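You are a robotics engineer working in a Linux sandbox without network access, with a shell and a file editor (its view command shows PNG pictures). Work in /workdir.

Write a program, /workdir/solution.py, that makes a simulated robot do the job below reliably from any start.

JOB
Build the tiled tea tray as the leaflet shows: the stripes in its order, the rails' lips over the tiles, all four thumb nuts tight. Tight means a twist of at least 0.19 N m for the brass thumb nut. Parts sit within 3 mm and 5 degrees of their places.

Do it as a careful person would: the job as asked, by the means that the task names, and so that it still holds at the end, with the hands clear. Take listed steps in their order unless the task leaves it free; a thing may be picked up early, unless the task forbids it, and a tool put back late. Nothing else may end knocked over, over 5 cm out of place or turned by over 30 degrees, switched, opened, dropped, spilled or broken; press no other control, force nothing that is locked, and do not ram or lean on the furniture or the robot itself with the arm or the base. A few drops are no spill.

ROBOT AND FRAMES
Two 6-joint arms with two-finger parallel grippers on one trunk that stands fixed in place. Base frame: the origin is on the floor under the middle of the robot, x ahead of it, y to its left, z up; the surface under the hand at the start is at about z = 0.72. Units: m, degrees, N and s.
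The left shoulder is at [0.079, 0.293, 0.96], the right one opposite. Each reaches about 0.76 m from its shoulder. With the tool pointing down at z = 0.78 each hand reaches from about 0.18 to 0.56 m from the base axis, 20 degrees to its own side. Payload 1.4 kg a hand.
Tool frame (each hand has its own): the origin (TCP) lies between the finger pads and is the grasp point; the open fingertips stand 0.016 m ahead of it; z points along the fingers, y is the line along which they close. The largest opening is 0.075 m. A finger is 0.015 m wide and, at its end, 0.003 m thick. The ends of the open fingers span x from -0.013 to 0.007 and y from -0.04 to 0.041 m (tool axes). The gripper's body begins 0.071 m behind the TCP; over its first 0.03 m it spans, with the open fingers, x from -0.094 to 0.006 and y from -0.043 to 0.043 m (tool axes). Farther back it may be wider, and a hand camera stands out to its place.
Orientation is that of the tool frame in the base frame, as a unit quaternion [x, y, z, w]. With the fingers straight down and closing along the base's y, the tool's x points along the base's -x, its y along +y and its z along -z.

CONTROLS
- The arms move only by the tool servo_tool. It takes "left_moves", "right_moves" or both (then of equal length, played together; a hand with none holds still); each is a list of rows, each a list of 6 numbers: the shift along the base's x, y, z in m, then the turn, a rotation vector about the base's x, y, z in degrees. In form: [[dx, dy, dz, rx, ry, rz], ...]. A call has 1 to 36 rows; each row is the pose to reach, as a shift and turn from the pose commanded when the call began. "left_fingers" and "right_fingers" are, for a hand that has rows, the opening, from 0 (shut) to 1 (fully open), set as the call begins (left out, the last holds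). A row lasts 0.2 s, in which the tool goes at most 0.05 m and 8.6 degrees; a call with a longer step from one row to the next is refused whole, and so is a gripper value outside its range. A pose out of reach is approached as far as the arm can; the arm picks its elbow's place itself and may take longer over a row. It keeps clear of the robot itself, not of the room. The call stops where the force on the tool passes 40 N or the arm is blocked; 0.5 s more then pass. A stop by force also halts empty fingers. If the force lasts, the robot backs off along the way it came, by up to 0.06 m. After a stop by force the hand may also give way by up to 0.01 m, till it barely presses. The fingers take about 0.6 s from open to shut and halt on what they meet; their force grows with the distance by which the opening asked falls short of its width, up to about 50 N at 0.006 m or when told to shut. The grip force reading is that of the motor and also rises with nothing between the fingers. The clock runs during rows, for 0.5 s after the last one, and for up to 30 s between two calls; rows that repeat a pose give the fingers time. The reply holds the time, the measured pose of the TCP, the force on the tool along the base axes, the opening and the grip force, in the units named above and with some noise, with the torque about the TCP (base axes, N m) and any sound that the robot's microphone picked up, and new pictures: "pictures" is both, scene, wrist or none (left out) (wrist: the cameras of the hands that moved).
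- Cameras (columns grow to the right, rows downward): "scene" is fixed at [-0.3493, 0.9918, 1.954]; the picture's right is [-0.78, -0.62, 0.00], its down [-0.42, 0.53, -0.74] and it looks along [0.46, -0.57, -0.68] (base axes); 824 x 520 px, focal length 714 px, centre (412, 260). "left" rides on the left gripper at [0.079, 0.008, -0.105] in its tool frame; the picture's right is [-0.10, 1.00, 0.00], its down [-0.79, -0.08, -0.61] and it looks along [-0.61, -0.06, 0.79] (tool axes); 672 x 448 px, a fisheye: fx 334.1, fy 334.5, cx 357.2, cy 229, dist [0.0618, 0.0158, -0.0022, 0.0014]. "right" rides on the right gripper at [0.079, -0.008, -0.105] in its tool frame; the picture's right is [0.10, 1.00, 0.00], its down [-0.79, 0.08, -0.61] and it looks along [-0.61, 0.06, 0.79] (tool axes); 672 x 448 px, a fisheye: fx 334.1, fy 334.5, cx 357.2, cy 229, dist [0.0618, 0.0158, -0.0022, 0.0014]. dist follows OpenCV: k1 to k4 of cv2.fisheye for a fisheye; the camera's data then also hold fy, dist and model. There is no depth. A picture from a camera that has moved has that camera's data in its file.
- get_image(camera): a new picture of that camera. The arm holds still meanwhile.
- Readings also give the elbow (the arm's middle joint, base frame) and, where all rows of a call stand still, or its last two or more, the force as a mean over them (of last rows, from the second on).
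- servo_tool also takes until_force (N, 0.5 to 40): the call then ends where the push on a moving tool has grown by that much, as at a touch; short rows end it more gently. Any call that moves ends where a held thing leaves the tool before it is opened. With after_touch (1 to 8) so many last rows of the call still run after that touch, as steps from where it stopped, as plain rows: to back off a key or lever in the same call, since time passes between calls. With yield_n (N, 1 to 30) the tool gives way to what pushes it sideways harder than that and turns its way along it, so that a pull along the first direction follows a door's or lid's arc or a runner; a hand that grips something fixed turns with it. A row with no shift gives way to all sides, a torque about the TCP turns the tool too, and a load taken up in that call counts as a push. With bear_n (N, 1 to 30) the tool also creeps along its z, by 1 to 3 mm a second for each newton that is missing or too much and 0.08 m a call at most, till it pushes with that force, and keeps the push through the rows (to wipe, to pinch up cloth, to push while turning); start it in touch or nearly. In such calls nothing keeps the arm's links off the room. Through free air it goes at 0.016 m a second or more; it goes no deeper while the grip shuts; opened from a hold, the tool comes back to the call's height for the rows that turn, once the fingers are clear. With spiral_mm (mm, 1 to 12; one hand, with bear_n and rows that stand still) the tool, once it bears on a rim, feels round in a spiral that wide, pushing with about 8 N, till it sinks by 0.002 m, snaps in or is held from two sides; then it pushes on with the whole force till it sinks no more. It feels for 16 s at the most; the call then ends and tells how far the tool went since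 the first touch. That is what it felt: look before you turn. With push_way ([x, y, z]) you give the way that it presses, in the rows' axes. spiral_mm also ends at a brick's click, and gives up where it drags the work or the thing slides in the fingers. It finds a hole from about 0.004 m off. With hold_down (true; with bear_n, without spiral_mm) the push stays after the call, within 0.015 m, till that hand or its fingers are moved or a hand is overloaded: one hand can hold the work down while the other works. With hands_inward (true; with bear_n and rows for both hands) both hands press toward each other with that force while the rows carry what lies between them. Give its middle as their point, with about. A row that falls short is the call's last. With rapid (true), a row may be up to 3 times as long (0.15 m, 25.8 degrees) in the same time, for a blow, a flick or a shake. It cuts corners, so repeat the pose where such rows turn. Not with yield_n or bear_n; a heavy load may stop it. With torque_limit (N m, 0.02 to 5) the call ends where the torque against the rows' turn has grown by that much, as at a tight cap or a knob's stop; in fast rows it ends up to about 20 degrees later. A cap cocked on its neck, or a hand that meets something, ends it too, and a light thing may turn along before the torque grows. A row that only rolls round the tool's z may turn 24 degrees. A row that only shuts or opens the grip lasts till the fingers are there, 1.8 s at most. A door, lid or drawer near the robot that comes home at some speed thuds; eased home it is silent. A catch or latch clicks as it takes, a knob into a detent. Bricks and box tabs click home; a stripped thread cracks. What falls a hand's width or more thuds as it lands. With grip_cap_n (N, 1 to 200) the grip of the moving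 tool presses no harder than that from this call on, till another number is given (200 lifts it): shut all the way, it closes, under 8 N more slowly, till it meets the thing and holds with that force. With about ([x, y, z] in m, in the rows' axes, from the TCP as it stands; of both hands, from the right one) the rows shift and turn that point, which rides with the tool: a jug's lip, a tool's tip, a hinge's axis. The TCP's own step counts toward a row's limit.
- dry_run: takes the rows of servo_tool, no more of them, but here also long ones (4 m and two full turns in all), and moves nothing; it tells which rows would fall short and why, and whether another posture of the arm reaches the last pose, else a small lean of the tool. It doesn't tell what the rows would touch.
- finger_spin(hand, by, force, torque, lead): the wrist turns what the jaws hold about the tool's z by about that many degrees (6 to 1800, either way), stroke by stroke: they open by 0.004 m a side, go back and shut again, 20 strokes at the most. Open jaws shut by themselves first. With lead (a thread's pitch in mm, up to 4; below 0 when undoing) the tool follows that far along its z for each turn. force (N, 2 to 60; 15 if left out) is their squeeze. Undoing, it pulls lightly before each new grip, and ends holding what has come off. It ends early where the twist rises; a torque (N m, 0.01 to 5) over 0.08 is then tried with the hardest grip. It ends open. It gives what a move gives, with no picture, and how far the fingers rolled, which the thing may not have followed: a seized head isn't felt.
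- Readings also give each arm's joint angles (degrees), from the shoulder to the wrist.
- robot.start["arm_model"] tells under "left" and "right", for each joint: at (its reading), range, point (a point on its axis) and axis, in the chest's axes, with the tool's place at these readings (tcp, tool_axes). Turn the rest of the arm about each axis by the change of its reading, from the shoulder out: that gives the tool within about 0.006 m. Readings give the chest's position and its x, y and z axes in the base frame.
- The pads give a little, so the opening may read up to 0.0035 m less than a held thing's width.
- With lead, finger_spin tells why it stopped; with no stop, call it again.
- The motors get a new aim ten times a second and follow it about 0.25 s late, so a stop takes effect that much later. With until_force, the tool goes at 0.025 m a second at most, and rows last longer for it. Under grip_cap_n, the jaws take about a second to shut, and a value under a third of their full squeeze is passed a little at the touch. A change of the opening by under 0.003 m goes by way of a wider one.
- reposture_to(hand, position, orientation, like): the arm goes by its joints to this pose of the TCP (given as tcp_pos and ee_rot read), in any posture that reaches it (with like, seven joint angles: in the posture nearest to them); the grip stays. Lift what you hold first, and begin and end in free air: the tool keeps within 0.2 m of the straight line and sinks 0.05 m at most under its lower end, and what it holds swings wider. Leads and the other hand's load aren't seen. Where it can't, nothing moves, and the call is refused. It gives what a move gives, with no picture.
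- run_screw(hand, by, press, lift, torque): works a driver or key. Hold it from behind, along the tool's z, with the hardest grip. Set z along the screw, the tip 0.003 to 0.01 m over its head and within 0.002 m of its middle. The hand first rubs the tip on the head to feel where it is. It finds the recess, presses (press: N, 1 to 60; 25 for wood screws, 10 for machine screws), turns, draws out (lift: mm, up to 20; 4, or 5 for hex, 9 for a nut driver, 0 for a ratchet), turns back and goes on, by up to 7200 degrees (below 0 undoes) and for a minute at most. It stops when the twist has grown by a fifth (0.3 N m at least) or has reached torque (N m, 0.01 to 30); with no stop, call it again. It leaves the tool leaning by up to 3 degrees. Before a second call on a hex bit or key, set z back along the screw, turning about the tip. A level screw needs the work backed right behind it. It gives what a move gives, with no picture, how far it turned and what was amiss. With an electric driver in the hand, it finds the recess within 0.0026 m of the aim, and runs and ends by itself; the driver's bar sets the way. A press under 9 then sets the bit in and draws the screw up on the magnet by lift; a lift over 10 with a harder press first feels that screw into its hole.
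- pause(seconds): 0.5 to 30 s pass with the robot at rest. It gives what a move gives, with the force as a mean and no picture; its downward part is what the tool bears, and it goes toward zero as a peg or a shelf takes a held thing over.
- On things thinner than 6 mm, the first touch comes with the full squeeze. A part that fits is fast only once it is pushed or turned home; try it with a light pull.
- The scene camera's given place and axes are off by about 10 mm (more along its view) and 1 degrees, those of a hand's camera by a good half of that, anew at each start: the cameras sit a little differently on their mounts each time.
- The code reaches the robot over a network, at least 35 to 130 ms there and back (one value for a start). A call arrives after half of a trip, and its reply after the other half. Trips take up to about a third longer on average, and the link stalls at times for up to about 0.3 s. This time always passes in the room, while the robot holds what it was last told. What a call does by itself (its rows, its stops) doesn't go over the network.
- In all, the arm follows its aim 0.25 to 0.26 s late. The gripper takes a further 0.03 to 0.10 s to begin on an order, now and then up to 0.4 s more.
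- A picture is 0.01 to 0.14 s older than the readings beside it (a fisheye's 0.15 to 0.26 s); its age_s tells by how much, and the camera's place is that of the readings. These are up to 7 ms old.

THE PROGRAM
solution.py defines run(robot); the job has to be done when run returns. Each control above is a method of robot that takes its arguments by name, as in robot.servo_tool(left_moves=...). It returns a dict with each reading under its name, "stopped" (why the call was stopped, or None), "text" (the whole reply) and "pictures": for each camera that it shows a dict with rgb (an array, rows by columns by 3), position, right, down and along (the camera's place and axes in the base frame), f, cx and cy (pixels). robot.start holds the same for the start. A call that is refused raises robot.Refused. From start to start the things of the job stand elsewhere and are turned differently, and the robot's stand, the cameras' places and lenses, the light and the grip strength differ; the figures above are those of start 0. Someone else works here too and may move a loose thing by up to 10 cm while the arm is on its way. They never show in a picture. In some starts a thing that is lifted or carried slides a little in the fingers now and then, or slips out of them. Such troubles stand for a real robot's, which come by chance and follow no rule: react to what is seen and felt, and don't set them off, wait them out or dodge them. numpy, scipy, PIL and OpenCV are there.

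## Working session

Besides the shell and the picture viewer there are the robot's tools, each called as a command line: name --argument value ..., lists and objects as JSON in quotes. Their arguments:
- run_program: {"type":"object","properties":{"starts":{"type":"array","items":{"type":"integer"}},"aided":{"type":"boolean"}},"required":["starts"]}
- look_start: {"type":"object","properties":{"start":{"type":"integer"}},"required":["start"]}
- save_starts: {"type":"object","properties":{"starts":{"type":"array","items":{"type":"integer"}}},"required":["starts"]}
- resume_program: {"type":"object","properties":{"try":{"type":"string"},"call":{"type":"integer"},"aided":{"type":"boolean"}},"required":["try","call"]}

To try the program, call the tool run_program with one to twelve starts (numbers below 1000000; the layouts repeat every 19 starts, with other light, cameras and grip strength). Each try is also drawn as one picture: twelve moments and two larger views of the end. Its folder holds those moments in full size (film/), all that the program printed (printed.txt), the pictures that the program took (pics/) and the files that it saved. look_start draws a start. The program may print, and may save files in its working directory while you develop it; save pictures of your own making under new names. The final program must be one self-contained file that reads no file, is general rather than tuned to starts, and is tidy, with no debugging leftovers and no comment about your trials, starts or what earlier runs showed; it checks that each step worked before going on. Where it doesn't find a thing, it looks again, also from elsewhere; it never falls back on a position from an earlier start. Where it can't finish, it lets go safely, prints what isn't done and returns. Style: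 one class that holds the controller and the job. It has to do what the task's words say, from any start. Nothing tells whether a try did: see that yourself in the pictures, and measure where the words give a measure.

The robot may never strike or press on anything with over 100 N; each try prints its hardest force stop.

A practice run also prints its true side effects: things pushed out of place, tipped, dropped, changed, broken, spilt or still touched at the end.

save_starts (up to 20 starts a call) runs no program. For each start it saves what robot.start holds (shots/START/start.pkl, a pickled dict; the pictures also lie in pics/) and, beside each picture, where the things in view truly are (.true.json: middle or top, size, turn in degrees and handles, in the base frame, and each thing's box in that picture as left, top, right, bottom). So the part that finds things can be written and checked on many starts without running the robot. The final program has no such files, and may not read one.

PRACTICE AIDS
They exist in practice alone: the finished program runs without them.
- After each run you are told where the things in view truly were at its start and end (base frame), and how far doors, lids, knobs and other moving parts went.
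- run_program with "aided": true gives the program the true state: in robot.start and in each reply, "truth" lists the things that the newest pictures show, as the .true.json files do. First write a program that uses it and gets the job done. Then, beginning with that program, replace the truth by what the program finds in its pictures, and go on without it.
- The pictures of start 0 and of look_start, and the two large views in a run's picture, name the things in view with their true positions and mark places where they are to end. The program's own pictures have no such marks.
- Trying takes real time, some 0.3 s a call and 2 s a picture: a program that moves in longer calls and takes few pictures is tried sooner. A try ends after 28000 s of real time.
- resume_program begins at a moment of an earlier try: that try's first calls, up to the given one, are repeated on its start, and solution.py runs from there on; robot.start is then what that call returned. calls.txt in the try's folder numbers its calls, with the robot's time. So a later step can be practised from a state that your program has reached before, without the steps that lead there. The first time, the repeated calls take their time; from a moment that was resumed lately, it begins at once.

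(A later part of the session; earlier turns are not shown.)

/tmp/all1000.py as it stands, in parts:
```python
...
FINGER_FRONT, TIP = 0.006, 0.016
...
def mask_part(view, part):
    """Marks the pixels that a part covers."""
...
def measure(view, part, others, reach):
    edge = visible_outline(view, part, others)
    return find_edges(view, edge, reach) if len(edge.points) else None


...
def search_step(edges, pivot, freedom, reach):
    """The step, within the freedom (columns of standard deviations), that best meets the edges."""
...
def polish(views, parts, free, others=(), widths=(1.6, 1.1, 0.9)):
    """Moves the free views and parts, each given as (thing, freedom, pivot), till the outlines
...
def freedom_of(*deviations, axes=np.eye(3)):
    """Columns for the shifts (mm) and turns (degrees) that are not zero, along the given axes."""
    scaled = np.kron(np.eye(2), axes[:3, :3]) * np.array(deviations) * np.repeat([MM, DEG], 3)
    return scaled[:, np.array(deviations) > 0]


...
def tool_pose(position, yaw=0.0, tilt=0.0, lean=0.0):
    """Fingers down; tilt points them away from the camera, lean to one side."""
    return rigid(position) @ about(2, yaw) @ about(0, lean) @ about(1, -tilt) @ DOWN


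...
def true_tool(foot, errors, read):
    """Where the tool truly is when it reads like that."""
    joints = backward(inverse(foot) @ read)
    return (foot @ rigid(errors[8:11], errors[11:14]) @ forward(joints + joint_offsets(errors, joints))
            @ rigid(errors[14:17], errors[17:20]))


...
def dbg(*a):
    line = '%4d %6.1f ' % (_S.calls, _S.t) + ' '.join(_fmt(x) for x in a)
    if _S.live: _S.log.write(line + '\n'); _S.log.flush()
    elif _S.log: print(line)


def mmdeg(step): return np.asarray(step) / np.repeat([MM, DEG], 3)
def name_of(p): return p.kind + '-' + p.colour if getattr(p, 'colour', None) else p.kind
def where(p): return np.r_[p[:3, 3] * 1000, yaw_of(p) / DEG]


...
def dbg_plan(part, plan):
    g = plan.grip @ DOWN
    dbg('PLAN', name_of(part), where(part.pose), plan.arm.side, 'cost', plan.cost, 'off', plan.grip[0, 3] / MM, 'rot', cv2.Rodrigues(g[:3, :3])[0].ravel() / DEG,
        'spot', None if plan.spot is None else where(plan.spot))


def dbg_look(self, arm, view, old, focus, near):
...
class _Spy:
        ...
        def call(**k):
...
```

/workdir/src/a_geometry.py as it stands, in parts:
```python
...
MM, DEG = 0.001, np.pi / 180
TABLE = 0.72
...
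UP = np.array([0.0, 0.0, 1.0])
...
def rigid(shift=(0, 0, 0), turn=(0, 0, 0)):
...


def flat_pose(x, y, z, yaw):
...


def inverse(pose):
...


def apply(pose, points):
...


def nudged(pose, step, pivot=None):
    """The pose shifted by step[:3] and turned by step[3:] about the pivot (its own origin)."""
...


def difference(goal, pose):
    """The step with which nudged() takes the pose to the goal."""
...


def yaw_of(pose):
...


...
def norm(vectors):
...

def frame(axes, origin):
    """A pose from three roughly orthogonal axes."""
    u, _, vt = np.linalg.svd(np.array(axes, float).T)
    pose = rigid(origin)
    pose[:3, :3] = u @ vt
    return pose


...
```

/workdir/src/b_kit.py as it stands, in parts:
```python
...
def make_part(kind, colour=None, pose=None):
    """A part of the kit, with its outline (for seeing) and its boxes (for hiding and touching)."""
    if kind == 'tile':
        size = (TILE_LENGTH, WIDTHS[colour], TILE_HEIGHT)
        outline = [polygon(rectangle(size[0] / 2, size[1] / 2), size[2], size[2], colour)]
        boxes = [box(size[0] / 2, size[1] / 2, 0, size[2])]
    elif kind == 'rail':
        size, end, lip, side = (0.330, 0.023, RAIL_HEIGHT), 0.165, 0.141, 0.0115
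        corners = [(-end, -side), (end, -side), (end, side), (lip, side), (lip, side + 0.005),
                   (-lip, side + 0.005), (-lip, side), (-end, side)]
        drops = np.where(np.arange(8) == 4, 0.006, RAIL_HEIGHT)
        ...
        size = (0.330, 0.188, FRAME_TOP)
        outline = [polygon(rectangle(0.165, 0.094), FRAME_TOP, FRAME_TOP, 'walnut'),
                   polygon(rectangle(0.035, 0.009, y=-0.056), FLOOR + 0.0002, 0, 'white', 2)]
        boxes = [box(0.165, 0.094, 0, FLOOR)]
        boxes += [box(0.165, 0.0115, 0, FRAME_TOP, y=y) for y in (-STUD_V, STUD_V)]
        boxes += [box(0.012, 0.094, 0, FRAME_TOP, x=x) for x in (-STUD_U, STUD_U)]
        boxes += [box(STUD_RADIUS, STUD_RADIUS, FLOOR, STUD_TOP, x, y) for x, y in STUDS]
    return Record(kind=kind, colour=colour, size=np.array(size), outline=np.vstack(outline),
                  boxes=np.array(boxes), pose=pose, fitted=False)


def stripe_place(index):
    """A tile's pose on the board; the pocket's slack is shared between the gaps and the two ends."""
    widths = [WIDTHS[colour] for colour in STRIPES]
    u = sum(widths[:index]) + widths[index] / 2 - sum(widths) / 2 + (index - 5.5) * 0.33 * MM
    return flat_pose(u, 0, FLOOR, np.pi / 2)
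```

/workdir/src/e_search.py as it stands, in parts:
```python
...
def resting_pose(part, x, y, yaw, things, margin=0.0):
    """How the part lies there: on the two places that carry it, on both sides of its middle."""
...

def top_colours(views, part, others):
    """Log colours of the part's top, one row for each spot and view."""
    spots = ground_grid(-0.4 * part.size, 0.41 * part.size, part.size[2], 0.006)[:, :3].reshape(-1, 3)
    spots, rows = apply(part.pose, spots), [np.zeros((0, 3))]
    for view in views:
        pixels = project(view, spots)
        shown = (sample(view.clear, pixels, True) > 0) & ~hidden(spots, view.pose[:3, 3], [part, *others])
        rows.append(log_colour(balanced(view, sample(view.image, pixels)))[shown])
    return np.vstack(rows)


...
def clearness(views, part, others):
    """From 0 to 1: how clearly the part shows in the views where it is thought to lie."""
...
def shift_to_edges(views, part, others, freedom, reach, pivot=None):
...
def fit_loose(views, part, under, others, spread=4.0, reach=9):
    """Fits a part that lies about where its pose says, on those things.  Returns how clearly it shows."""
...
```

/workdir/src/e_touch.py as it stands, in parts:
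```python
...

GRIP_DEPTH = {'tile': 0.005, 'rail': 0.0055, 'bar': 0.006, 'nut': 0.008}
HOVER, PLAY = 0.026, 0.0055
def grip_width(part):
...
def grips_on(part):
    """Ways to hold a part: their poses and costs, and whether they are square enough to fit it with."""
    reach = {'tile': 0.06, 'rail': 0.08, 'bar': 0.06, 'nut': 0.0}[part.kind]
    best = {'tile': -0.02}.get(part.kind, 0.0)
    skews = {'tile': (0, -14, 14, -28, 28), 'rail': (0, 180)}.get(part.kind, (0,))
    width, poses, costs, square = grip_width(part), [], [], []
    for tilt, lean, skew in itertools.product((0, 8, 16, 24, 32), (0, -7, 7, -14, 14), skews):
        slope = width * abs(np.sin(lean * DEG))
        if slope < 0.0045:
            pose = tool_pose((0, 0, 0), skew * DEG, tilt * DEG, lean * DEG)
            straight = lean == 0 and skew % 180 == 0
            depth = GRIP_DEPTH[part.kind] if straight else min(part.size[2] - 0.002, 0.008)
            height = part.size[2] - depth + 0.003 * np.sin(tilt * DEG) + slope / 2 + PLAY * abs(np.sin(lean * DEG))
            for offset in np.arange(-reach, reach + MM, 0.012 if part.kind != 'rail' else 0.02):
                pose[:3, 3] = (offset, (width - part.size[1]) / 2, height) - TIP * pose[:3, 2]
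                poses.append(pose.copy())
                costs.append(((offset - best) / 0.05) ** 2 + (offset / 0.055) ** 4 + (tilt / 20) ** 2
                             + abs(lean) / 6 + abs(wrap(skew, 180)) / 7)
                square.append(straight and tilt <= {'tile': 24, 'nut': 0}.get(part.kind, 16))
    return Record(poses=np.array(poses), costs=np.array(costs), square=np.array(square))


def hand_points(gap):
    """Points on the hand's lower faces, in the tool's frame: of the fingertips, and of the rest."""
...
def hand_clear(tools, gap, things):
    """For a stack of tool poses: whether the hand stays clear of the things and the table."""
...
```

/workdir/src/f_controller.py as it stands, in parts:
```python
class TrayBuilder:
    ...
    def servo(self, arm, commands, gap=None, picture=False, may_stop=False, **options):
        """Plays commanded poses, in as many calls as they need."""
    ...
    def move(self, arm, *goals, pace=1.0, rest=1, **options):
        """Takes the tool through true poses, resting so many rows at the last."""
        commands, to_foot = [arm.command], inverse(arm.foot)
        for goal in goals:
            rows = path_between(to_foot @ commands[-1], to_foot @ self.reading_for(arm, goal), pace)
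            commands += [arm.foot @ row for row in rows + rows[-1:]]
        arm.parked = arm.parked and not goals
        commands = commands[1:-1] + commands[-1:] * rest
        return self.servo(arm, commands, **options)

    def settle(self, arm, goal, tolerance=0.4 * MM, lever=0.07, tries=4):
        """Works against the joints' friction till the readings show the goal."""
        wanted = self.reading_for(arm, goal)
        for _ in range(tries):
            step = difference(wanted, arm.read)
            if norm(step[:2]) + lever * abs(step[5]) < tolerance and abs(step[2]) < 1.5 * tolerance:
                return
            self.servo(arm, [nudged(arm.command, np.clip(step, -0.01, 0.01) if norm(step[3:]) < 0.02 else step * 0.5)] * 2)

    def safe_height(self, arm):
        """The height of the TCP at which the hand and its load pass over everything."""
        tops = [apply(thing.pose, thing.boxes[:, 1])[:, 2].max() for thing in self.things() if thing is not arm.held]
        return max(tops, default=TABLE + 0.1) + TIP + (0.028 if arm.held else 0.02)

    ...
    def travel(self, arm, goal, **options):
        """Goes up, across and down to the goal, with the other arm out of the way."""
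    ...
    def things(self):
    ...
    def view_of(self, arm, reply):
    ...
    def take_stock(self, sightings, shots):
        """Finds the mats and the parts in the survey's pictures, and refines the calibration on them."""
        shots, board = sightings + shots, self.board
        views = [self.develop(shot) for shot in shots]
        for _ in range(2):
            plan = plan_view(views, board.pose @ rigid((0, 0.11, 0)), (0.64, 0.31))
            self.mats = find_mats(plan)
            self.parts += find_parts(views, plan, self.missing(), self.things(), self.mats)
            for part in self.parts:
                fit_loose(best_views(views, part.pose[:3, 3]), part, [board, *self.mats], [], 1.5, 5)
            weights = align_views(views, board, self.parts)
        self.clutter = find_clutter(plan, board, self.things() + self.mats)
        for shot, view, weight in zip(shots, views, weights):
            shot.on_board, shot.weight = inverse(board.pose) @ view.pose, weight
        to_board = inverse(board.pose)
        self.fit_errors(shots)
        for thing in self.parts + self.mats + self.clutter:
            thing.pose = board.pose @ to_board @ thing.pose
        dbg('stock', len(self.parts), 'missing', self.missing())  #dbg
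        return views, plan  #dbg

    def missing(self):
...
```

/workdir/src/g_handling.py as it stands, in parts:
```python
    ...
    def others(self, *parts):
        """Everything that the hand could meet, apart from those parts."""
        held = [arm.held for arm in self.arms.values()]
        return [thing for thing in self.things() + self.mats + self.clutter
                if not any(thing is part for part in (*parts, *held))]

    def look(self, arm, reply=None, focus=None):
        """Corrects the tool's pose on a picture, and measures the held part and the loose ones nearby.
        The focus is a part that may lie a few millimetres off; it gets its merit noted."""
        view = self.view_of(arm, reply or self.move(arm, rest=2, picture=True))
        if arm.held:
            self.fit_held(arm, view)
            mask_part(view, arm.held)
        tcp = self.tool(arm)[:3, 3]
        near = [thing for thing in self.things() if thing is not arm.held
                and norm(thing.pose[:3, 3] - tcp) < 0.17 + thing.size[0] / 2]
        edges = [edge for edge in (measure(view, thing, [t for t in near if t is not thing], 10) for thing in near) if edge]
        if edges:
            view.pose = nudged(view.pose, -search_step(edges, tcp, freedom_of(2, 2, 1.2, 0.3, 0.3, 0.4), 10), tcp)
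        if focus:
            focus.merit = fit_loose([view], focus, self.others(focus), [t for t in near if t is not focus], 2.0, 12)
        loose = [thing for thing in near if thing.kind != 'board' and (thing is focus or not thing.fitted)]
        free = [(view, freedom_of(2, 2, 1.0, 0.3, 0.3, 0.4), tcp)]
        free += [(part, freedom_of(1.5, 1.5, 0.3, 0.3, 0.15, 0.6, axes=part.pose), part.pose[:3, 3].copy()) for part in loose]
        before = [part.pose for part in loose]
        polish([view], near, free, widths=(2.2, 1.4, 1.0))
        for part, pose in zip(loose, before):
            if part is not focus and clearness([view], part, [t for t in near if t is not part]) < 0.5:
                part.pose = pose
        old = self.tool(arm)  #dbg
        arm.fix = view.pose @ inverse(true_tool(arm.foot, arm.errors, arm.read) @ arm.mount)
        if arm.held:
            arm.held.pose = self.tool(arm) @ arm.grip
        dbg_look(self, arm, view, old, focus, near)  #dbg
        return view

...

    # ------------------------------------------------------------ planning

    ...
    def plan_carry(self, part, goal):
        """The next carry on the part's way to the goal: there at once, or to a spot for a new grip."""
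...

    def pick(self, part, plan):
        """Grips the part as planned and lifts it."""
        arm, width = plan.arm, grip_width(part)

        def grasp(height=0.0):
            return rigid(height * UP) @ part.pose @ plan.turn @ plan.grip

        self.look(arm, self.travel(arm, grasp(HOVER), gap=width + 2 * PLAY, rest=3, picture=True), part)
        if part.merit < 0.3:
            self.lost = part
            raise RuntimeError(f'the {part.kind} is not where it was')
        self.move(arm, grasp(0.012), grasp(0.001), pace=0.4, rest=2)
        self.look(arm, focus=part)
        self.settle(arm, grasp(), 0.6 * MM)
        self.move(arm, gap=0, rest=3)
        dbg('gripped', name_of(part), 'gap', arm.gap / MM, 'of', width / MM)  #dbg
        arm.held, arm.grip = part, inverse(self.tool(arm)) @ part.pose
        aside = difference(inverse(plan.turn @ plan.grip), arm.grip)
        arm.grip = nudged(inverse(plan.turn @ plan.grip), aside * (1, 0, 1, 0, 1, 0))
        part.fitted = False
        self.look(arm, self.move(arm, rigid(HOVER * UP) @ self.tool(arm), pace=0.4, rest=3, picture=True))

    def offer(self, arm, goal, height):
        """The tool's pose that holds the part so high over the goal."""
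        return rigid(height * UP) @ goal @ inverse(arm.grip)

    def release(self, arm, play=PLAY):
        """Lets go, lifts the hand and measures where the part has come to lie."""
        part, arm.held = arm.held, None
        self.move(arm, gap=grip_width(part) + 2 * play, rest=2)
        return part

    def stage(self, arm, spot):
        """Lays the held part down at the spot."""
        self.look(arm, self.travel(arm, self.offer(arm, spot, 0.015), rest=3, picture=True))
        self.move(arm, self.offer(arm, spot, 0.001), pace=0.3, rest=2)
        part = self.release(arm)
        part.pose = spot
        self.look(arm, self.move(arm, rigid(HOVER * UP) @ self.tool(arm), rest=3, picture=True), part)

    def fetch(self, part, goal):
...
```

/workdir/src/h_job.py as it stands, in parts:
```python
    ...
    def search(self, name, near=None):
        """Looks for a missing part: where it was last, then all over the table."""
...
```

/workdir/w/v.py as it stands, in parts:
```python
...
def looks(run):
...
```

```bash
cd /workdir && python w/v.py 008_start6 374 402 412 442 -s 1.3; sed -n '/TILE 1 /,/TILE 2/p' runs/008_start6/log.txt | tail -n +13| cut -c1-200 | sed 's/board.*held/held/'
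```

```text
  85  212.9    . l [362.8 75.4 773.9 -5.2] lag [-0.2 0.9 2.0 -0.2 -0.1 -0.4] F [0.0 -0.7 -0.5] gap 29.0   PIC 
  85  212.9 look [0.6 0.4 -0.1 -0.1 -0.4 0.1] fix [0.6 0.4 -0.1] held 0.85 [-12.3 0.0 20.4] [0.0 -0.2 -0.1]
  86  214.6    . l [362.5 74.4 760.0 -4.8] lag [0.3 0.4 1.5 0.1 -0.2 0.0] F [-1.3 1.3 0.4] gap 29.0    
  87  215.5    . l [363.1 75.8 759.3 -4.8] lag [1.2 0.3 2.2 -0.0 -0.2 0.1] F [0.1 -1.4 2.9] gap 29.0    
  88  216.5    . l [362.5 75.4 756.7 -4.8] lag [1.6 -0.3 0.4 -0.3 -0.2 0.1] F [0.2 -0.4 0.4] gap 29.0    
  89  217.4    . l [362.2 75.4 757.7 -4.8] lag [1.6 -0.8 -0.4 -0.4 -0.2 0.2] F [2.1 -0.6 -0.4] gap 29.0    
  90  218.4    . l [362.2 75.7 758.2 -4.6] lag [1.7 -1.1 -0.8 -0.5 -0.2 0.3] F [3.2 -2.5 -3.5] gap 29.0    
  91  219.3    . l [362.2 75.8 758.1 -4.6] lag [1.7 -1.0 -0.9 -0.5 -0.2 0.3] F [2.7 -3.2 -2.1] gap 29.0   PIC 
  91  219.3 look [-0.4 -1.1 -0.1 -0.2 0.1 -0.4] fix [0.2 -0.7 -0.3] held 0.91 [-12.2 -0.0 20.1] [0.1 -0.3 -0.1]
  91  219.3 line_up [0.5 1.4 0.3 0.4 -0.2 0.3]
  92  220.5    . l [362.2 75.8 757.9 -4.8] lag [1.2 -2.2 -1.4 -0.7 -0.0 -0.0] F [1.4 -2.1 -1.8] gap 29.0    
  93  221.5    . l [362.9 76.7 758.9 -4.1] lag [1.5 -2.5 -0.9 -0.8 0.1 0.3] F [-2.2 1.0 0.2] gap 29.0    
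  94  222.5    . l [362.6 76.3 758.1 -4.3] lag [1.5 -3.3 -1.2 -0.9 -0.0 0.4] F [2.4 -1.2 -2.5] gap 29.0    
  95  223.4    . l [362.4 76.6 758.5 -4.3] lag [1.3 -3.7 -1.1 -0.9 -0.0 0.5] F [-1.8 0.7 -0.2] gap 29.0    
  96  224.4    . l [362.4 76.6 758.5 -4.3] lag [1.3 -3.7 -1.1 -0.9 -0.0 0.5] F [-0.5 0.8 -0.9] gap 29.0   PIC 
  96  224.4 look [-0.0 -0.7 0.4 -0.1 0.1 0.1] fix [0.2 -1.4 0.1] held 0.91 [-12.2 -0.0 20.1] [0.1 -0.3 -0.1]
  96  224.4 line_up [0.3 1.2 -0.6 0.2 -0.1 -0.2]
  97  225.5    . l [362.8 77.0 758.3 -4.3] lag [1.4 -4.4 -0.7 -1.1 0.0 0.7] F [-2.6 -1.1 0.5] gap 29.0    
  98  226.4    . l [362.5 77.0 758.2 -4.6] lag [1.3 -5.2 -0.5 -1.2 0.1 0.5] F [1.4 -1.6 -0.8] gap 29.0    
  99  227.4    . l [362.8 77.0 757.8 -4.7] lag [1.4 -5.9 -0.7 -1.4 0.1 0.2] F [2.2 -4.1 -1.8] gap 29.0    
 100  228.3    . l [363.0 77.3 758.2 -4.4] lag [1.8 -6.3 -0.4 -1.5 -0.0 0.3] F [-1.8 -1.4 -0.9] gap 29.0    
 101  229.3    . l [363.0 77.3 758.2 -4.4] lag [1.8 -6.3 -0.4 -1.5 -0.0 0.3] F [-1.7 -1.1 -1.1] gap 29.0   PIC 
 101  229.3 look [-0.6 -0.8 -0.2 -0.1 -0.0 0.0] fix [-0.4 -2.2 -0.1] held 0.91 [-12.2 -0.0 20.0] [0.1 -0.4 -0.1]
 101  229.3 line_up [0.2 1.2 -0.1 0.2 0.0 -0.1]
 102  230.5    . l [363.1 77.4 758.1 -4.3] lag [1.7 -7.4 -0.5 -1.6 -0.1 0.5] F [-0.4 -1.2 -0.2] gap 29.0    
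 103  231.5    . l [363.3 77.8 757.8 -4.3] lag [1.7 -8.1 -0.8 -1.8 -0.1 0.7] F [-1.8 -1.8 -0.6] gap 29.0    
 104  232.4    . l [362.9 77.5 758.6 -4.5] lag [1.4 -9.0 -0.4 -2.0 -0.1 0.6] F [-3.2 -0.4 -0.2] gap 29.0    
 105  233.4    . l [363.2 78.0 757.7 -4.4] lag [1.4 -9.5 -0.9 -2.1 -0.1 0.7] F [-0.5 -3.6 -1.1] gap 29.0    
 106  234.6    . l [363.4 78.4 758.1 -4.3] lag [1.6 -9.1 -0.5 -2.4 -0.1 0.8] F [1.5 -3.8 2.0] gap 35.8    
 107  235.9    . l [363.0 77.3 776.5 -4.1] lag [-0.8 -1.1 -1.5 -0.2 0.1 0.2] F [-0.7 -0.8 -1.1] gap 36.1   PIC 
 107  235.9 look [-0.2 -0.4 0.1 0.1 0.1 0.0] fix [-0.7 -2.4 -0.0] board 0:0.65/48 1:0.36/38 2:0.65/16 3:0.04/10 4:0.62/7 focus 0.90 [385.5 60.1 729.5 0.5] tilt 0.56
 107  235.9 TILE 2 [2.2 -0.0 -0.5 0.4 0.4 1.2]
```

View /workdir/w/a.png

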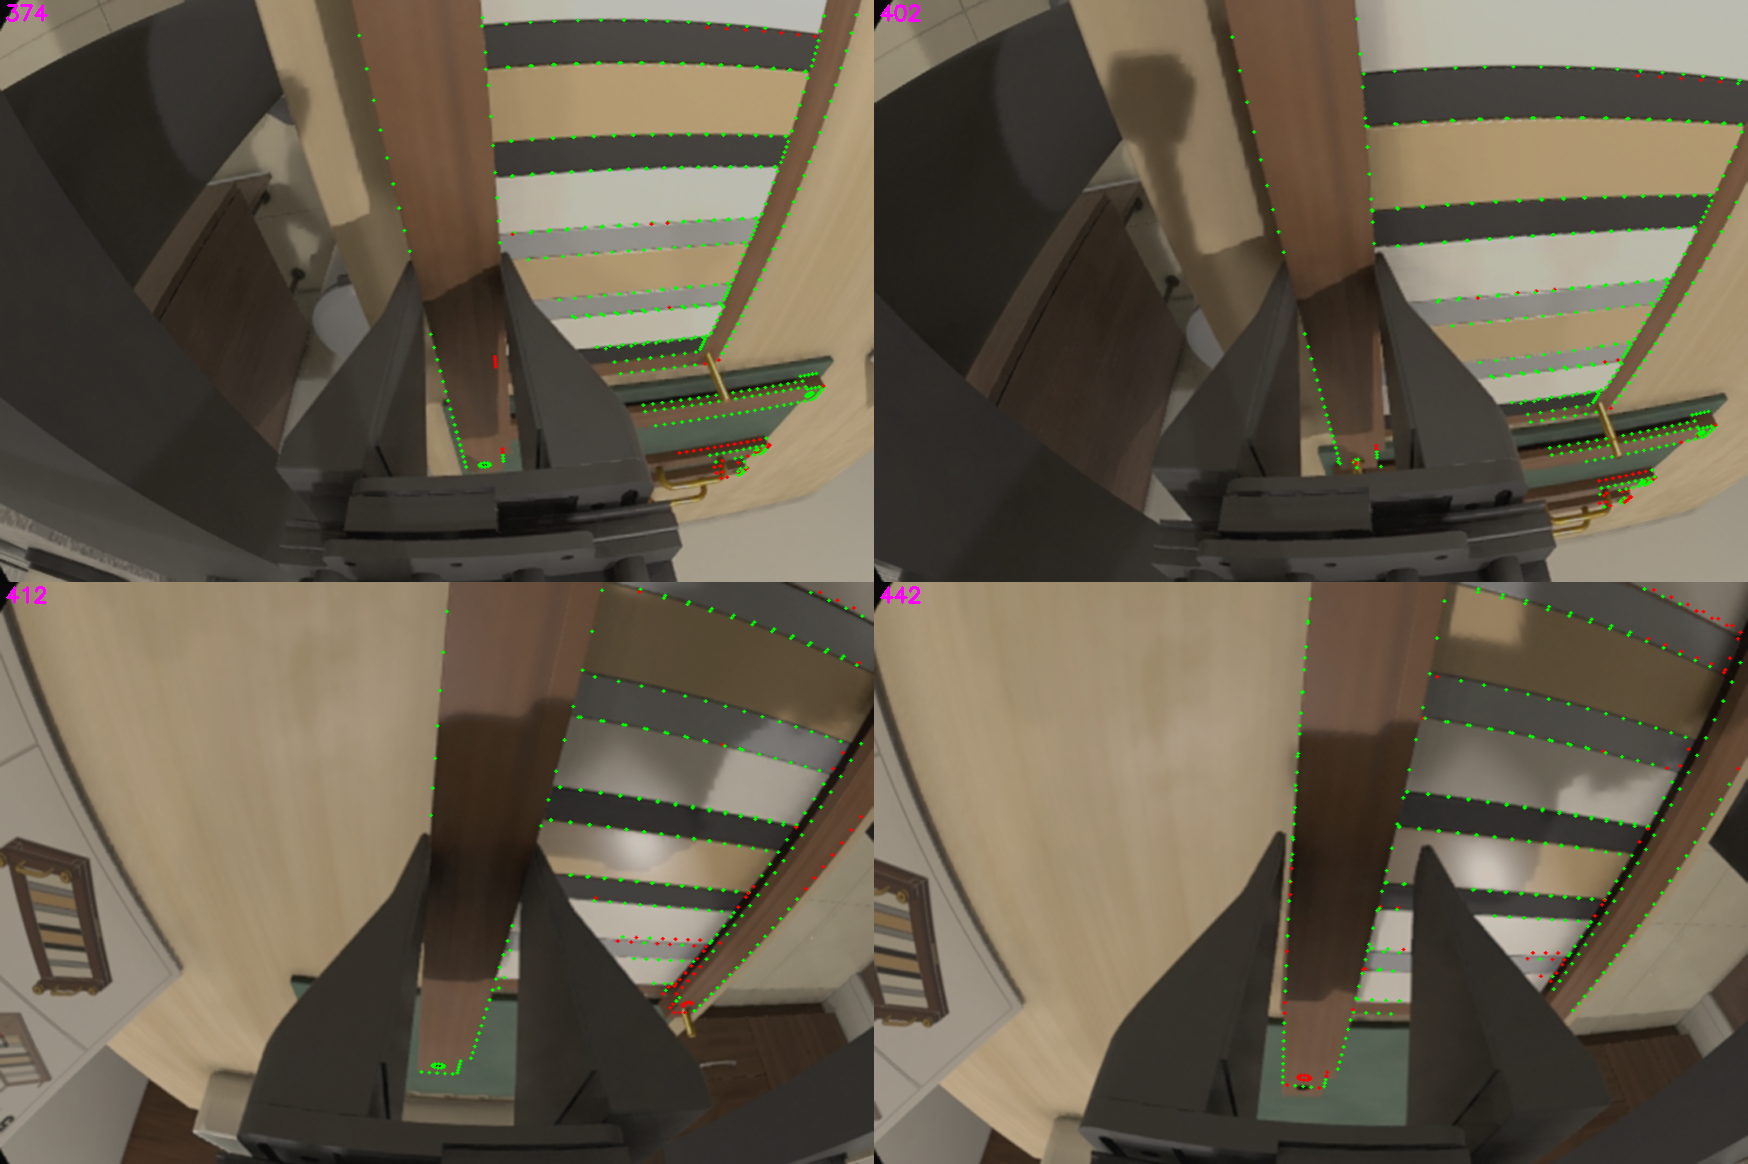

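```bash
cd /workdir && cat > w/u4.py <<'E'
import re,sys,numpy as np,collections
np.set_printoptions(suppress=True,precision=2,linewidth=190)
for run in sys.argv[1:]:
    acc=collections.defaultdict(list); k=0; slides=[]
    for l in open('runs/%s/log.txt'%run):
        if 'PLAN' in l:
            if 'tile' not in l: break
            k=0; last=None
        m=re.search(r'look \[(.*?)\] fix \[(.*?)\]',l)
        if m:
            acc[k].append([float(v) for v in m[1].split()]); k+=1
            h=re.search(r'held \S+ \[(.*?)\] \[(.*?)\]',l)
            if h:
                h=np.array((h[1]+' '+h[2]).split(),float)
                if k==4 and last is not None: slides.append(h-last)
                last=h
    print(run)
    for k in (1,2,4,5): a=np.array(acc[k]); print(' ',k,len(a),'mean',a.mean(0),'sd',a.std(0))
    print('  in-hand change max',np.abs(slides).max(0),'sd',np.std(slides,0))
E
python w/u4.py 008_start6 008_start18 008_start4; grep -h "gripped" -A2 runs/008_start{6,18}/log.txt | grep -o "held.*" | awk '{printf "%s ", $5}'; python w/v.py 008_start18 124 326 -s 1.4
```

```text
008_start6
  1 12 mean [-0.2  -1.01  0.01  0.07  0.02 -0.08] sd [0.55 1.12 0.64 0.13 0.12 0.19]
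  2 12 mean [-0.07  0.65 -0.06  0.06  0.07  0.03] sd [0.35 0.77 0.84 0.1  0.11 0.15]
  4 12 mean [ 0.04 -0.9  -0.04 -0.02  0.01 -0.01] sd [0.56 0.53 0.33 0.18 0.13 0.15]
  5 12 mean [ 0.27 -0.25  0.09 -0.01  0.    0.03] sd [0.33 0.51 0.31 0.06 0.15 0.12]
  in-hand change max [0.6 0.1 0.6 0.1 0.4 0.2] sd [0.23 0.08 0.21 0.03 0.14 0.1 ]
008_start18
  1 14 mean [ 0.02 -0.09 -0.13 -0.    0.03 -0.02] sd [0.51 0.74 0.25 0.15 0.17 0.16]
  2 14 mean [-0.34  0.5   0.21  0.04  0.11 -0.03] sd [0.55 1.05 0.66 0.17 0.21 0.24]
  4 14 mean [-0.07 -0.33 -0.13 -0.02  0.01  0.03] sd [0.5  0.52 0.3  0.1  0.11 0.16]
  5 12 mean [-0.11 -0.28  0.11  0.03  0.05  0.09] sd [0.26 0.76 0.42 0.14 0.13 0.16]
  in-hand change max [1.7 0.2 0.6 0.  0.4 0.4] sd [0.58 0.08 0.37 0.   0.21 0.14]
008_start4
  1 10 mean [ 0.22 -0.1  -0.14  0.02  0.08 -0.04] sd [0.56 0.96 0.26 0.18 0.17 0.14]
  2 10 mean [-0.34 -0.16  0.35  0.04 -0.02 -0.01] sd [0.5  0.45 0.62 0.13 0.1  0.09]
  4 9 mean [-0.17 -0.53 -0.46 -0.01 -0.08  0.07] sd [0.68 0.79 0.54 0.11 0.17 0.19]
  5 8 mean [-0.19 -0.31  0.09  0.01 -0.11 -0.01] sd [0.32 0.49 0.38 0.06 0.09 0.08]
  in-hand change max [2.6 0.3 0.7 0.1 2.3 0.2] sd [0.86 0.14 0.31 0.05 1.11 0.09]
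20.7] 20.8] 20.6] 20.8] 20.6] 21.1] 21.3] 20.1] 20.8] 21.6] 21.3] 20.7] 24.2] 24.3] 23.9] 17.5] 16.7] 21.0] 20.5] 21.2] 21.2] 21.4] 20.6] 20.5] 19.9] 20.4] 21.0] 20.7] 21.3] 21.3] 20.0] 25.1] 24.4] 24.2] 25.3] 18.0] 17.2] 
```

View /workdir/w/a.png

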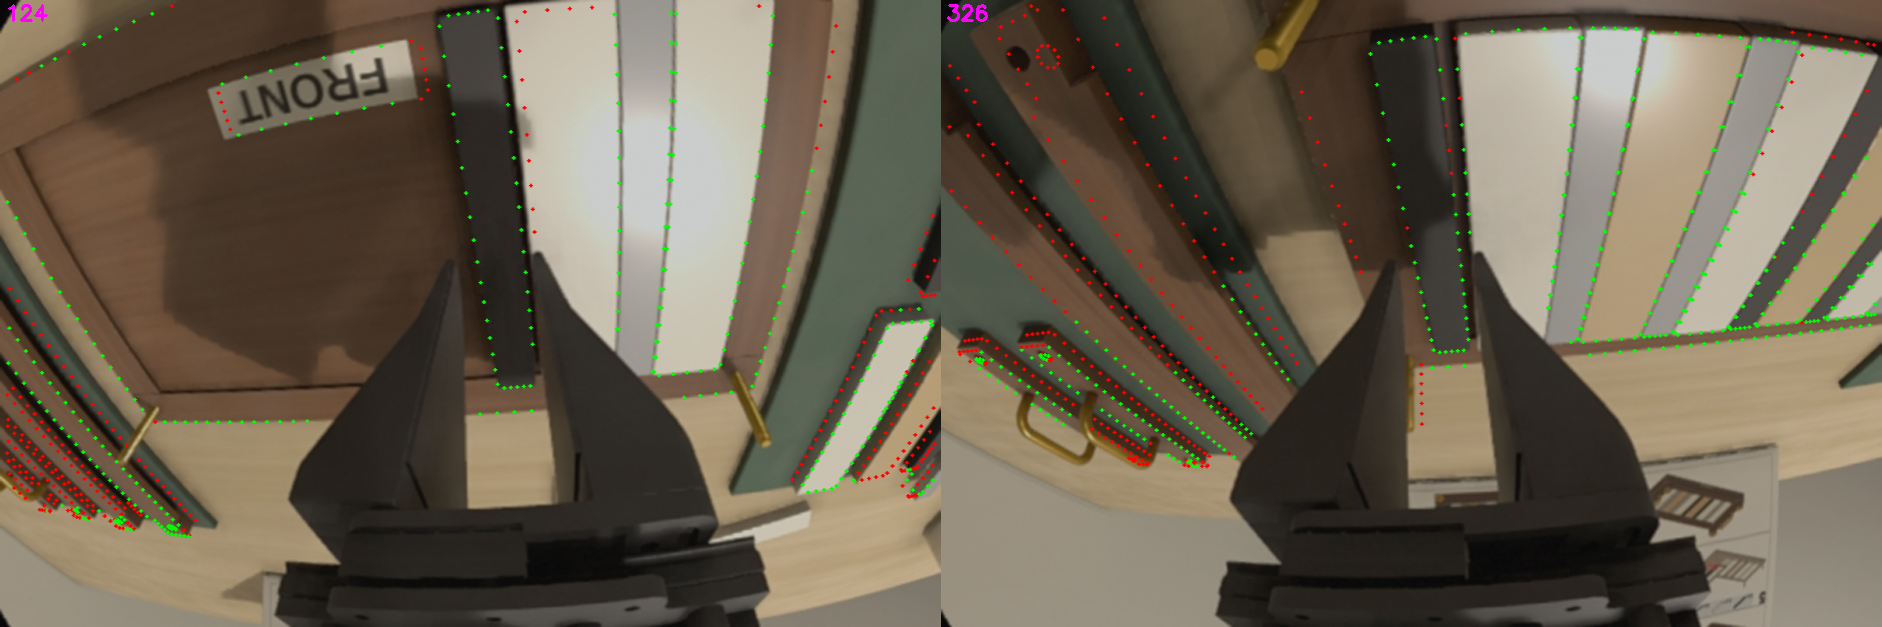

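```bash
cd /workdir
python - <<'E'
p='/workdir/src/b_kit.py'; s=open(p).read()
s=s.replace("pose=pose, fitted=False)","pose=pose, fitted=False, play=0.0 if kind == 'board' else 1.5)")
s=s.replace('''"""A part of the kit, with its outline (for seeing) and its boxes (for hiding and touching)."""''','''"""A part of the kit, with its outline (for seeing) and its boxes (for hiding and touching).
    Its play is by how many mm its pose may be off."""''')
s=s.replace("0.33 * MM","0.3 * MM")
open(p,'w').write(s)

p='/workdir/src/e_touch.py'; s=open(p).read()
s=s.replace("'tile': 0.005, 'rail'","'tile': 0.0045, 'rail'")
s=s.replace("""    reach = {'tile': 0.06, 'rail': 0.08, 'bar': 0.06, 'nut': 0.0}[part.kind]
    best = {'tile': -0.02}.get(part.kind, 0.0)
""","""    reach, best = {'tile': (0.06, -0.02), 'rail': (0.1, -0.085), 'bar': (0.06, -0.025), 'nut': (0, 0)}[part.kind]
""")
s=s.replace("""            for offset in np.arange(-reach, reach + MM, 0.012 if part.kind != 'rail' else 0.02):
                pose[:3, 3] = (offset, (width - part.size[1]) / 2, height) - TIP * pose[:3, 2]
                poses.append(pose.copy())
                costs.append(((offset - best) / 0.05) ** 2 + (offset / 0.055) ** 4 + (tilt / 20) ** 2
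""","""            for offset in np.arange(-reach, reach + MM, 0.01):
                tip = (offset * np.sign(np.cos(skew * DEG)), (width - part.size[1]) / 2, height)
                pose[:3, 3] = tip - TIP * pose[:3, 2]
                poses.append(pose.copy())
                costs.append(((offset - best) / 0.04) ** 2 + (tilt / 20) ** 2
""")
s+='''

def push_poses(part, point, way, tip_height):
    """Tool poses, with their costs, in which the shut fingers touch the part's side at that point,
    ready to push it that way."""
    options = list(itertools.product(np.arange(0, 360, 15), (0, 12, 24, 34), (0, -15, 15, -30, 30, -45, 45)))
    heading = np.arctan2(way[1], way[0])
    poses = np.array([tool_pose((0, 0, 0), heading + yaw * DEG, tilt * DEG, lean * DEG) for yaw, tilt, lean in options])
    fingers = np.vstack(hand_points(0.0))
    fingers = fingers[fingers[:, 2] > -0.03] @ poses[:, :3, :3].transpose(0, 2, 1)
    poses[:, 2, 3] = tip_height - fingers[..., 2].min(1)
    below = fingers[..., 2] + poses[:, None, 2, 3] < point[2] + 0.001
    foremost = fingers[np.arange(len(poses)), np.where(below, fingers @ way, -1).argmax(1)]
    middle = (fingers * below[..., None]).sum(1) / below.sum(1)[:, None]
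    poses[:, :2, 3] = (point - middle - ((foremost - middle) @ way)[:, None] * way)[:, :2]
    yaw, tilt, lean = np.array(options).T
    return poses, (tilt / 20) ** 2 + (lean / 20) ** 2 + np.abs(np.sin(2 * yaw * DEG)) + 2 * np.maximum(np.cos(yaw * DEG), 0)
'''
open(p,'w').write(s)

p='/workdir/src/e_search.py'; s=open(p).read()
s=s.replace('''def top_colours(''','''def settle_part(part, things):
    """Takes the scatter out of a part's height and tilt, if it lies level on the things."""
    rest = resting_pose(part, *part.pose[:2, 3], yaw_of(part.pose), things, -0.002)
    step = difference(rest, part.pose)
    if rest[2, 2] > 0.9999 and abs(step[2]) < 0.003 and norm(step[3:]) < max(3 * DEG, 0.003 / part.size[0]):
        part.pose = rest


def part_freedom(part):
    """How a part may differ from its pose; one that lies level stays so."""
    play, tilted = part.play, part.pose[2, 2] < 1 - 1e-9
    turn = 0 if part.kind == 'nut' else 0.06 * play / part.size[0]
    return freedom_of(play, play, 0.5 * tilted, 0.6 * tilted, 0.3 * tilted, turn, axes=part.pose)


def top_colours(''',1)
open(p,'w').write(s)

p='/workdir/src/f_controller.py'; s=open(p).read()
s=s.replace("""        for goal in goals:
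            rows =""","""        for goal in goals:
            if self.room(arm, inverse(arm.fix) @ goal) < -6 * DEG:
                raise RuntimeError(f'a place is out of the {arm.side} hand\\'s reach')
            rows =""")
s=s.replace("""        commands = commands[1:-1] + commands[-1:] * rest""","""        commands = commands[1:-1] + commands[-1:] * rest""")
a=s.index("    def settle("); b=s.index("    def safe_height(")
s=s[:a]+'''    def correct(self, arm, goal, **options):
        """Adds to the command what the tool still lacks of the goal, against the joints' friction."""
        step = difference(goal, self.tool(arm))
        step /= max(1, norm(step[:3]) / 0.02, norm(step[3:]) / (4 * DEG))
        return self.servo(arm, [nudged(arm.command, step)] * 2, **options)

'''+s[b:]
s=s.replace("""            thing.pose = board.pose @ to_board @ thing.pose
""","""            thing.pose = board.pose @ to_board @ thing.pose
        for part in self.parts:
            settle_part(part, self.others(part))
""")
open(p,'w').write(s)

p='/workdir/src/g_handling.py'; s=open(p).read()
a=s.index("    def look("); b=s.index("    # ------------------------------------------------------------ planning")
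s=s[:a]+'''    def over_board(self, pose, margin=0.0):
        return (np.abs(apply(inverse(self.board.pose), pose[:3, 3])[:2]) < self.board.size[:2] / 2 + margin).all()

    def look(self, arm, reply=None, focus=None, at_board=None):
        """Corrects the tool's pose on a picture, and measures the held part and the parts nearby.
        The focus is a part that may lie a few millimetres off; it gets its merit noted."""
        view = self.view_of(arm, reply or self.move(arm, rest=2, picture=True))
        old = self.tool(arm)  #dbg
        if arm.held:
            self.fit_held(arm, view)
            mask_part(view, arm.held)
        tool = self.tool(arm)
        at_board = self.over_board(focus.pose if focus else tool, 0.01) if at_board is None else at_board
        pivot = np.r_[tool[:2, 3], TABLE + 0.02]
        around = [thing for thing in self.things() if thing is not arm.held
                  and norm(thing.pose[:3, 3] - pivot) < 0.2 + thing.size[0] / 2 + (thing is self.board)]
        near = [thing for thing in around if self.over_board(thing.pose) == at_board]
        anchors = [thing for thing in near if thing.play < 0.5 or not at_board]
        freedom = freedom_of(2, 2, 1.2, 0.3, 0.3, 0.4)
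        edges = list(filter(None, (measure(view, thing, without(around, thing), 12) for thing in anchors)))
        if edges:
            view.pose = nudged(view.pose, -search_step(edges, pivot, freedom, 12), pivot)
        if at_board:
            polish([view], anchors, [(view, freedom, pivot)], without(around, *anchors), (2.0, 1.2))
        if focus:
            focus.merit = fit_loose([view], focus, self.others(focus), without(around, focus), 2.0, 12)
            settle_part(focus, self.others(focus))
        movable = [part for part in near if part.play > 0]
        before = [part.pose for part in movable]
        free = [(view, freedom, pivot)] + [(part, part_freedom(part), part.pose[:3, 3].copy()) for part in movable]
        polish([view], near, free, without(around, *near), (2.0, 1.3, 1.0))
        for part, pose in zip(movable, before):
            if part is not focus and (part.play < 0.5 or clearness([view], part, without(around, part)) < 0.5):
                part.pose = pose
        arm.fix = view.pose @ inverse(true_tool(arm.foot, arm.errors, arm.read) @ arm.mount)
        if at_board:
            self.follow_board(arm, view)
        if arm.held:
            arm.held.pose = self.tool(arm) @ arm.grip
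        dbg_look(self, arm, view, old, focus, around)  #dbg
        return view

    def follow_board(self, arm, view):
        """A correction that is larger than the arm's errors means that the board has slid."""
        raw = true_tool(arm.foot, arm.errors, arm.read)
        step = difference(raw, self.tool(arm)) * (1, 1, 0, 0, 0, 1)
        if norm(step[:2]) > 0.003 or abs(step[5]) > 0.8 * DEG:
            slide = nudged(np.eye(4), 0.7 * step, self.tool(arm)[:3, 3])
            dbg('board slid', mmdeg(step))  #dbg
            for thing in [thing for thing in self.things() if self.over_board(thing.pose)] + [view]:
                thing.pose = slide @ thing.pose
            arm.fix = slide @ arm.fix

    def fit_held(self, arm, view):
        """Measures how the held part sits in the fingers: as it was gripped, or else as it has slid."""
        part, tool = arm.held, self.tool(arm)
        pivot, turns, tries = apply(tool, (0, 0, TIP - 0.003)), part.kind != 'nut', []
        for grip, slide, swing, reach in ((arm.first_grip, 1.2, 1.0, 9), (arm.grip, 5.0, 5.0, 24)):
            part.pose = tool @ grip
            shift_to_edges([view], part, [], freedom_of(slide, 0.3, 0.4 * slide, 0, swing, 0.4 * turns, axes=part.pose), reach, pivot)
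            freedom = freedom_of(1.2, 0.3, 0.5, 0.2, 0.8, 0.4 * turns, axes=part.pose)
            polish([view], [part], [(part, freedom, pivot)])
            tries.append((clearness([view], part, []) - 0.08 * len(tries), part.pose))
            if tries[0][0] > 0.65:
                break
        part.merit, part.pose = max(tries, key=lambda attempt: attempt[0])
        arm.grip = inverse(tool) @ part.pose

'''+s[b:]
a=s.index("    def pick("); 
s=s[:a]+'''    def pick(self, part, plan):
        """Grips the part as planned and lifts it clear."""
        arm, width = plan.arm, grip_width(part)

        def grasp(height=0.0):
            return rigid(height * UP) @ part.pose @ plan.turn @ plan.grip

        self.look(arm, self.travel(arm, grasp(HOVER), gap=width + 2 * PLAY, rest=3, picture=True), part)
        if part.merit < 0.3:
            self.lost = part
            raise RuntimeError(f'the {part.kind} is not where it was')
        self.move(arm, grasp(0.012), grasp(), pace=0.4, rest=2)
        for _ in range(3):
            step = difference(grasp(), self.tool(arm))
            if norm(step[:2]) < 0.0012 and abs(step[2]) < 0.0005:
                break
            self.correct(arm, grasp())
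        self.move(arm, gap=0, rest=3)
        dbg('gripped', name_of(part), 'gap', arm.gap / MM, 'of', width / MM)  #dbg
        if not width - 0.004 < arm.gap < width + 0.012:
            self.lost = part
            raise RuntimeError(f'the fingers missed the {part.kind}')
        planned = inverse(plan.turn @ plan.grip)
        arm.first_grip = nudged(planned, difference(inverse(self.tool(arm)) @ part.pose, planned) * (1, 0, 1, 0, 1, 0))
        arm.held, arm.grip, part.fitted, part.play = part, arm.first_grip, False, 1.5
        self.move(arm, rigid(0.015 * UP) @ self.tool(arm), pace=0.25)

    def offer(self, arm, place, height=0.0):
        """The tool's pose that holds the part so high over a place on the board."""
        return rigid(height * UP) @ self.board.pose @ place @ inverse(arm.grip)

    def miss(self, part, place, height=0.0):
        """How far a part is from so high over its place: shifts and turns along its own axes."""
        return difference(inverse(rigid(height * UP) @ self.board.pose @ place) @ part.pose, np.eye(4))

    def bring(self, arm, place, height):
        """Carries the held part to so high over the place, and looks."""
        self.look(arm, self.travel(arm, self.offer(arm, place, height), rest=3, picture=True), at_board=True)

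    def release(self, arm, place, play=PLAY, rise=HOVER):
        """Lets go over the place, lifts the hand and measures where the part has come to lie."""
        part, arm.held = arm.held, None
        self.move(arm, gap=grip_width(part) + 2 * play, rest=2)
        part.pose = flat_pose(*part.pose[:2, 3], TABLE + place[2, 3], yaw_of(part.pose))
        self.look(arm, self.move(arm, rigid(rise * UP) @ self.tool(arm), pace=0.5, rest=3, picture=True), part)

    def stage(self, arm, place):
        """Lays the held part down on the board."""
        self.bring(arm, place, 0.015)
        self.move(arm, self.offer(arm, place, 0.0005), pace=0.2, rest=2)
        self.release(arm, place)

    def fetch(self, part, place, height=0.0):
        """Gets the part into a hand that can hold it so high over its place on the board.
        Returns that arm and the place, turned as the part will lie."""
        for _ in range(3):
            plan = self.plan_carry(part, rigid(height * UP) @ self.board.pose @ place)
            if plan is None:
                raise RuntimeError(f'the {part.kind} is out of reach')
            dbg_plan(part, plan)  #dbg
            turn, spot = plan.last @ inverse(plan.turn), plan.spot
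            spot = None if spot is None else inverse(self.board.pose) @ spot @ turn
            self.pick(part, plan)
            if spot is None:
                return plan.arm, place @ turn
            self.stage(plan.arm, spot)
        raise RuntimeError(f'no grip on the {part.kind} serves')

    def line_up(self, arm, place, height, tolerance, tries=6):
        """Holds the part so high over its place, as exactly as pictures tell."""
        lever = arm.held.size[0] / 2 * (arm.held.kind != 'nut')
        for index in range(tries):
            off = self.miss(arm.held, place, height)
            dbg('line_up', mmdeg(off))  #dbg
            worst = max(abs(off[0]), abs(off[1]) + 0.7 * lever * abs(off[5]), (abs(off[2]) + 0.5 * lever * abs(off[4])) / 2.5)
            if worst < tolerance * (1 + 0.12 * index):
                return True
            self.look(arm, self.correct(arm, self.offer(arm, place, height), picture=True), at_board=True)
        return False

    def plan_push(self, part, point, way, distance, tip_height):
        """The cheapest arm and tool pose with which to push the part from that point, or None."""
        poses, costs = push_poses(part, point, way, tip_height)
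        path = [rigid(way * along + UP * up) for along, up in ((-PLAY, 0), (distance, 0), (distance / 2, 0), (-PLAY, 0.016))]
        plans = []
        for arm in self.workers:
            room = np.min([self.room(arm, shift @ poses) for shift in path], 0)
            total = np.where(room > DEG, costs + 2 * np.maximum(1 - room / (12 * DEG), 0), np.inf)
            good = np.argsort(total)[:min(40, np.isfinite(total).sum())]
            for shift in path[:3]:
                good = good[hand_clear(shift @ poses[good], 0.0, self.others(part))]
            plans += [Record(arm=arm, pose=poses[index], cost=total[index]) for index in good[:1]]
        return min(plans, key=lambda plan: plan.cost, default=None)

    def push(self, part, point, way, distance, tip_height):
        """Pushes a part with the shut fingers; the point is on its upper edge."""
        plan = self.plan_push(part, point, way, distance, tip_height)
        if plan is None:
            raise RuntimeError(f'the fingers can not get at the {part.kind}')
        arm, touch = plan.arm, inverse(part.pose) @ plan.pose
        dbg('PUSH', name_of(part), arm.side, point * 1000, way, distance / MM, 'cost', plan.cost)  #dbg

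        def at(along, up=0.0):
            return rigid(way * along + UP * up) @ part.pose @ touch

        self.look(arm, self.travel(arm, at(-PLAY, 0.016), gap=0, rest=3, picture=True), part)
        self.move(arm, at(-PLAY), pace=0.25, rest=2)
        self.correct(arm, at(-PLAY))
        self.move(arm, at(distance), pace=0.15, rest=2)
        self.correct(arm, at(distance))
        self.move(arm, at(distance - 0.004), at(distance - 0.006, 0.016), pace=0.3)
        return arm
'''
open(p,'w').write(s)

p='/workdir/src/a_geometry.py'; s=open(p).read()
s=s.replace('''def frame(''','''def without(things, *unwanted):
    return [thing for thing in things if not any(thing is other for other in unwanted)]


def frame(''',1)
open(p,'w').write(s)
p='/workdir/src/g_handling.py'; s=open(p).read()
s=s.replace("""        held = [arm.held for arm in self.arms.values()]
        return [thing for thing in self.things() + self.mats + self.clutter
                if not any(thing is part for part in (*parts, *held))]""","""        return without(self.things() + self.mats + self.clutter, *parts, *(arm.held for arm in self.arms.values()))""")
open(p,'w').write(s)
E
```

```text
(no output)
```

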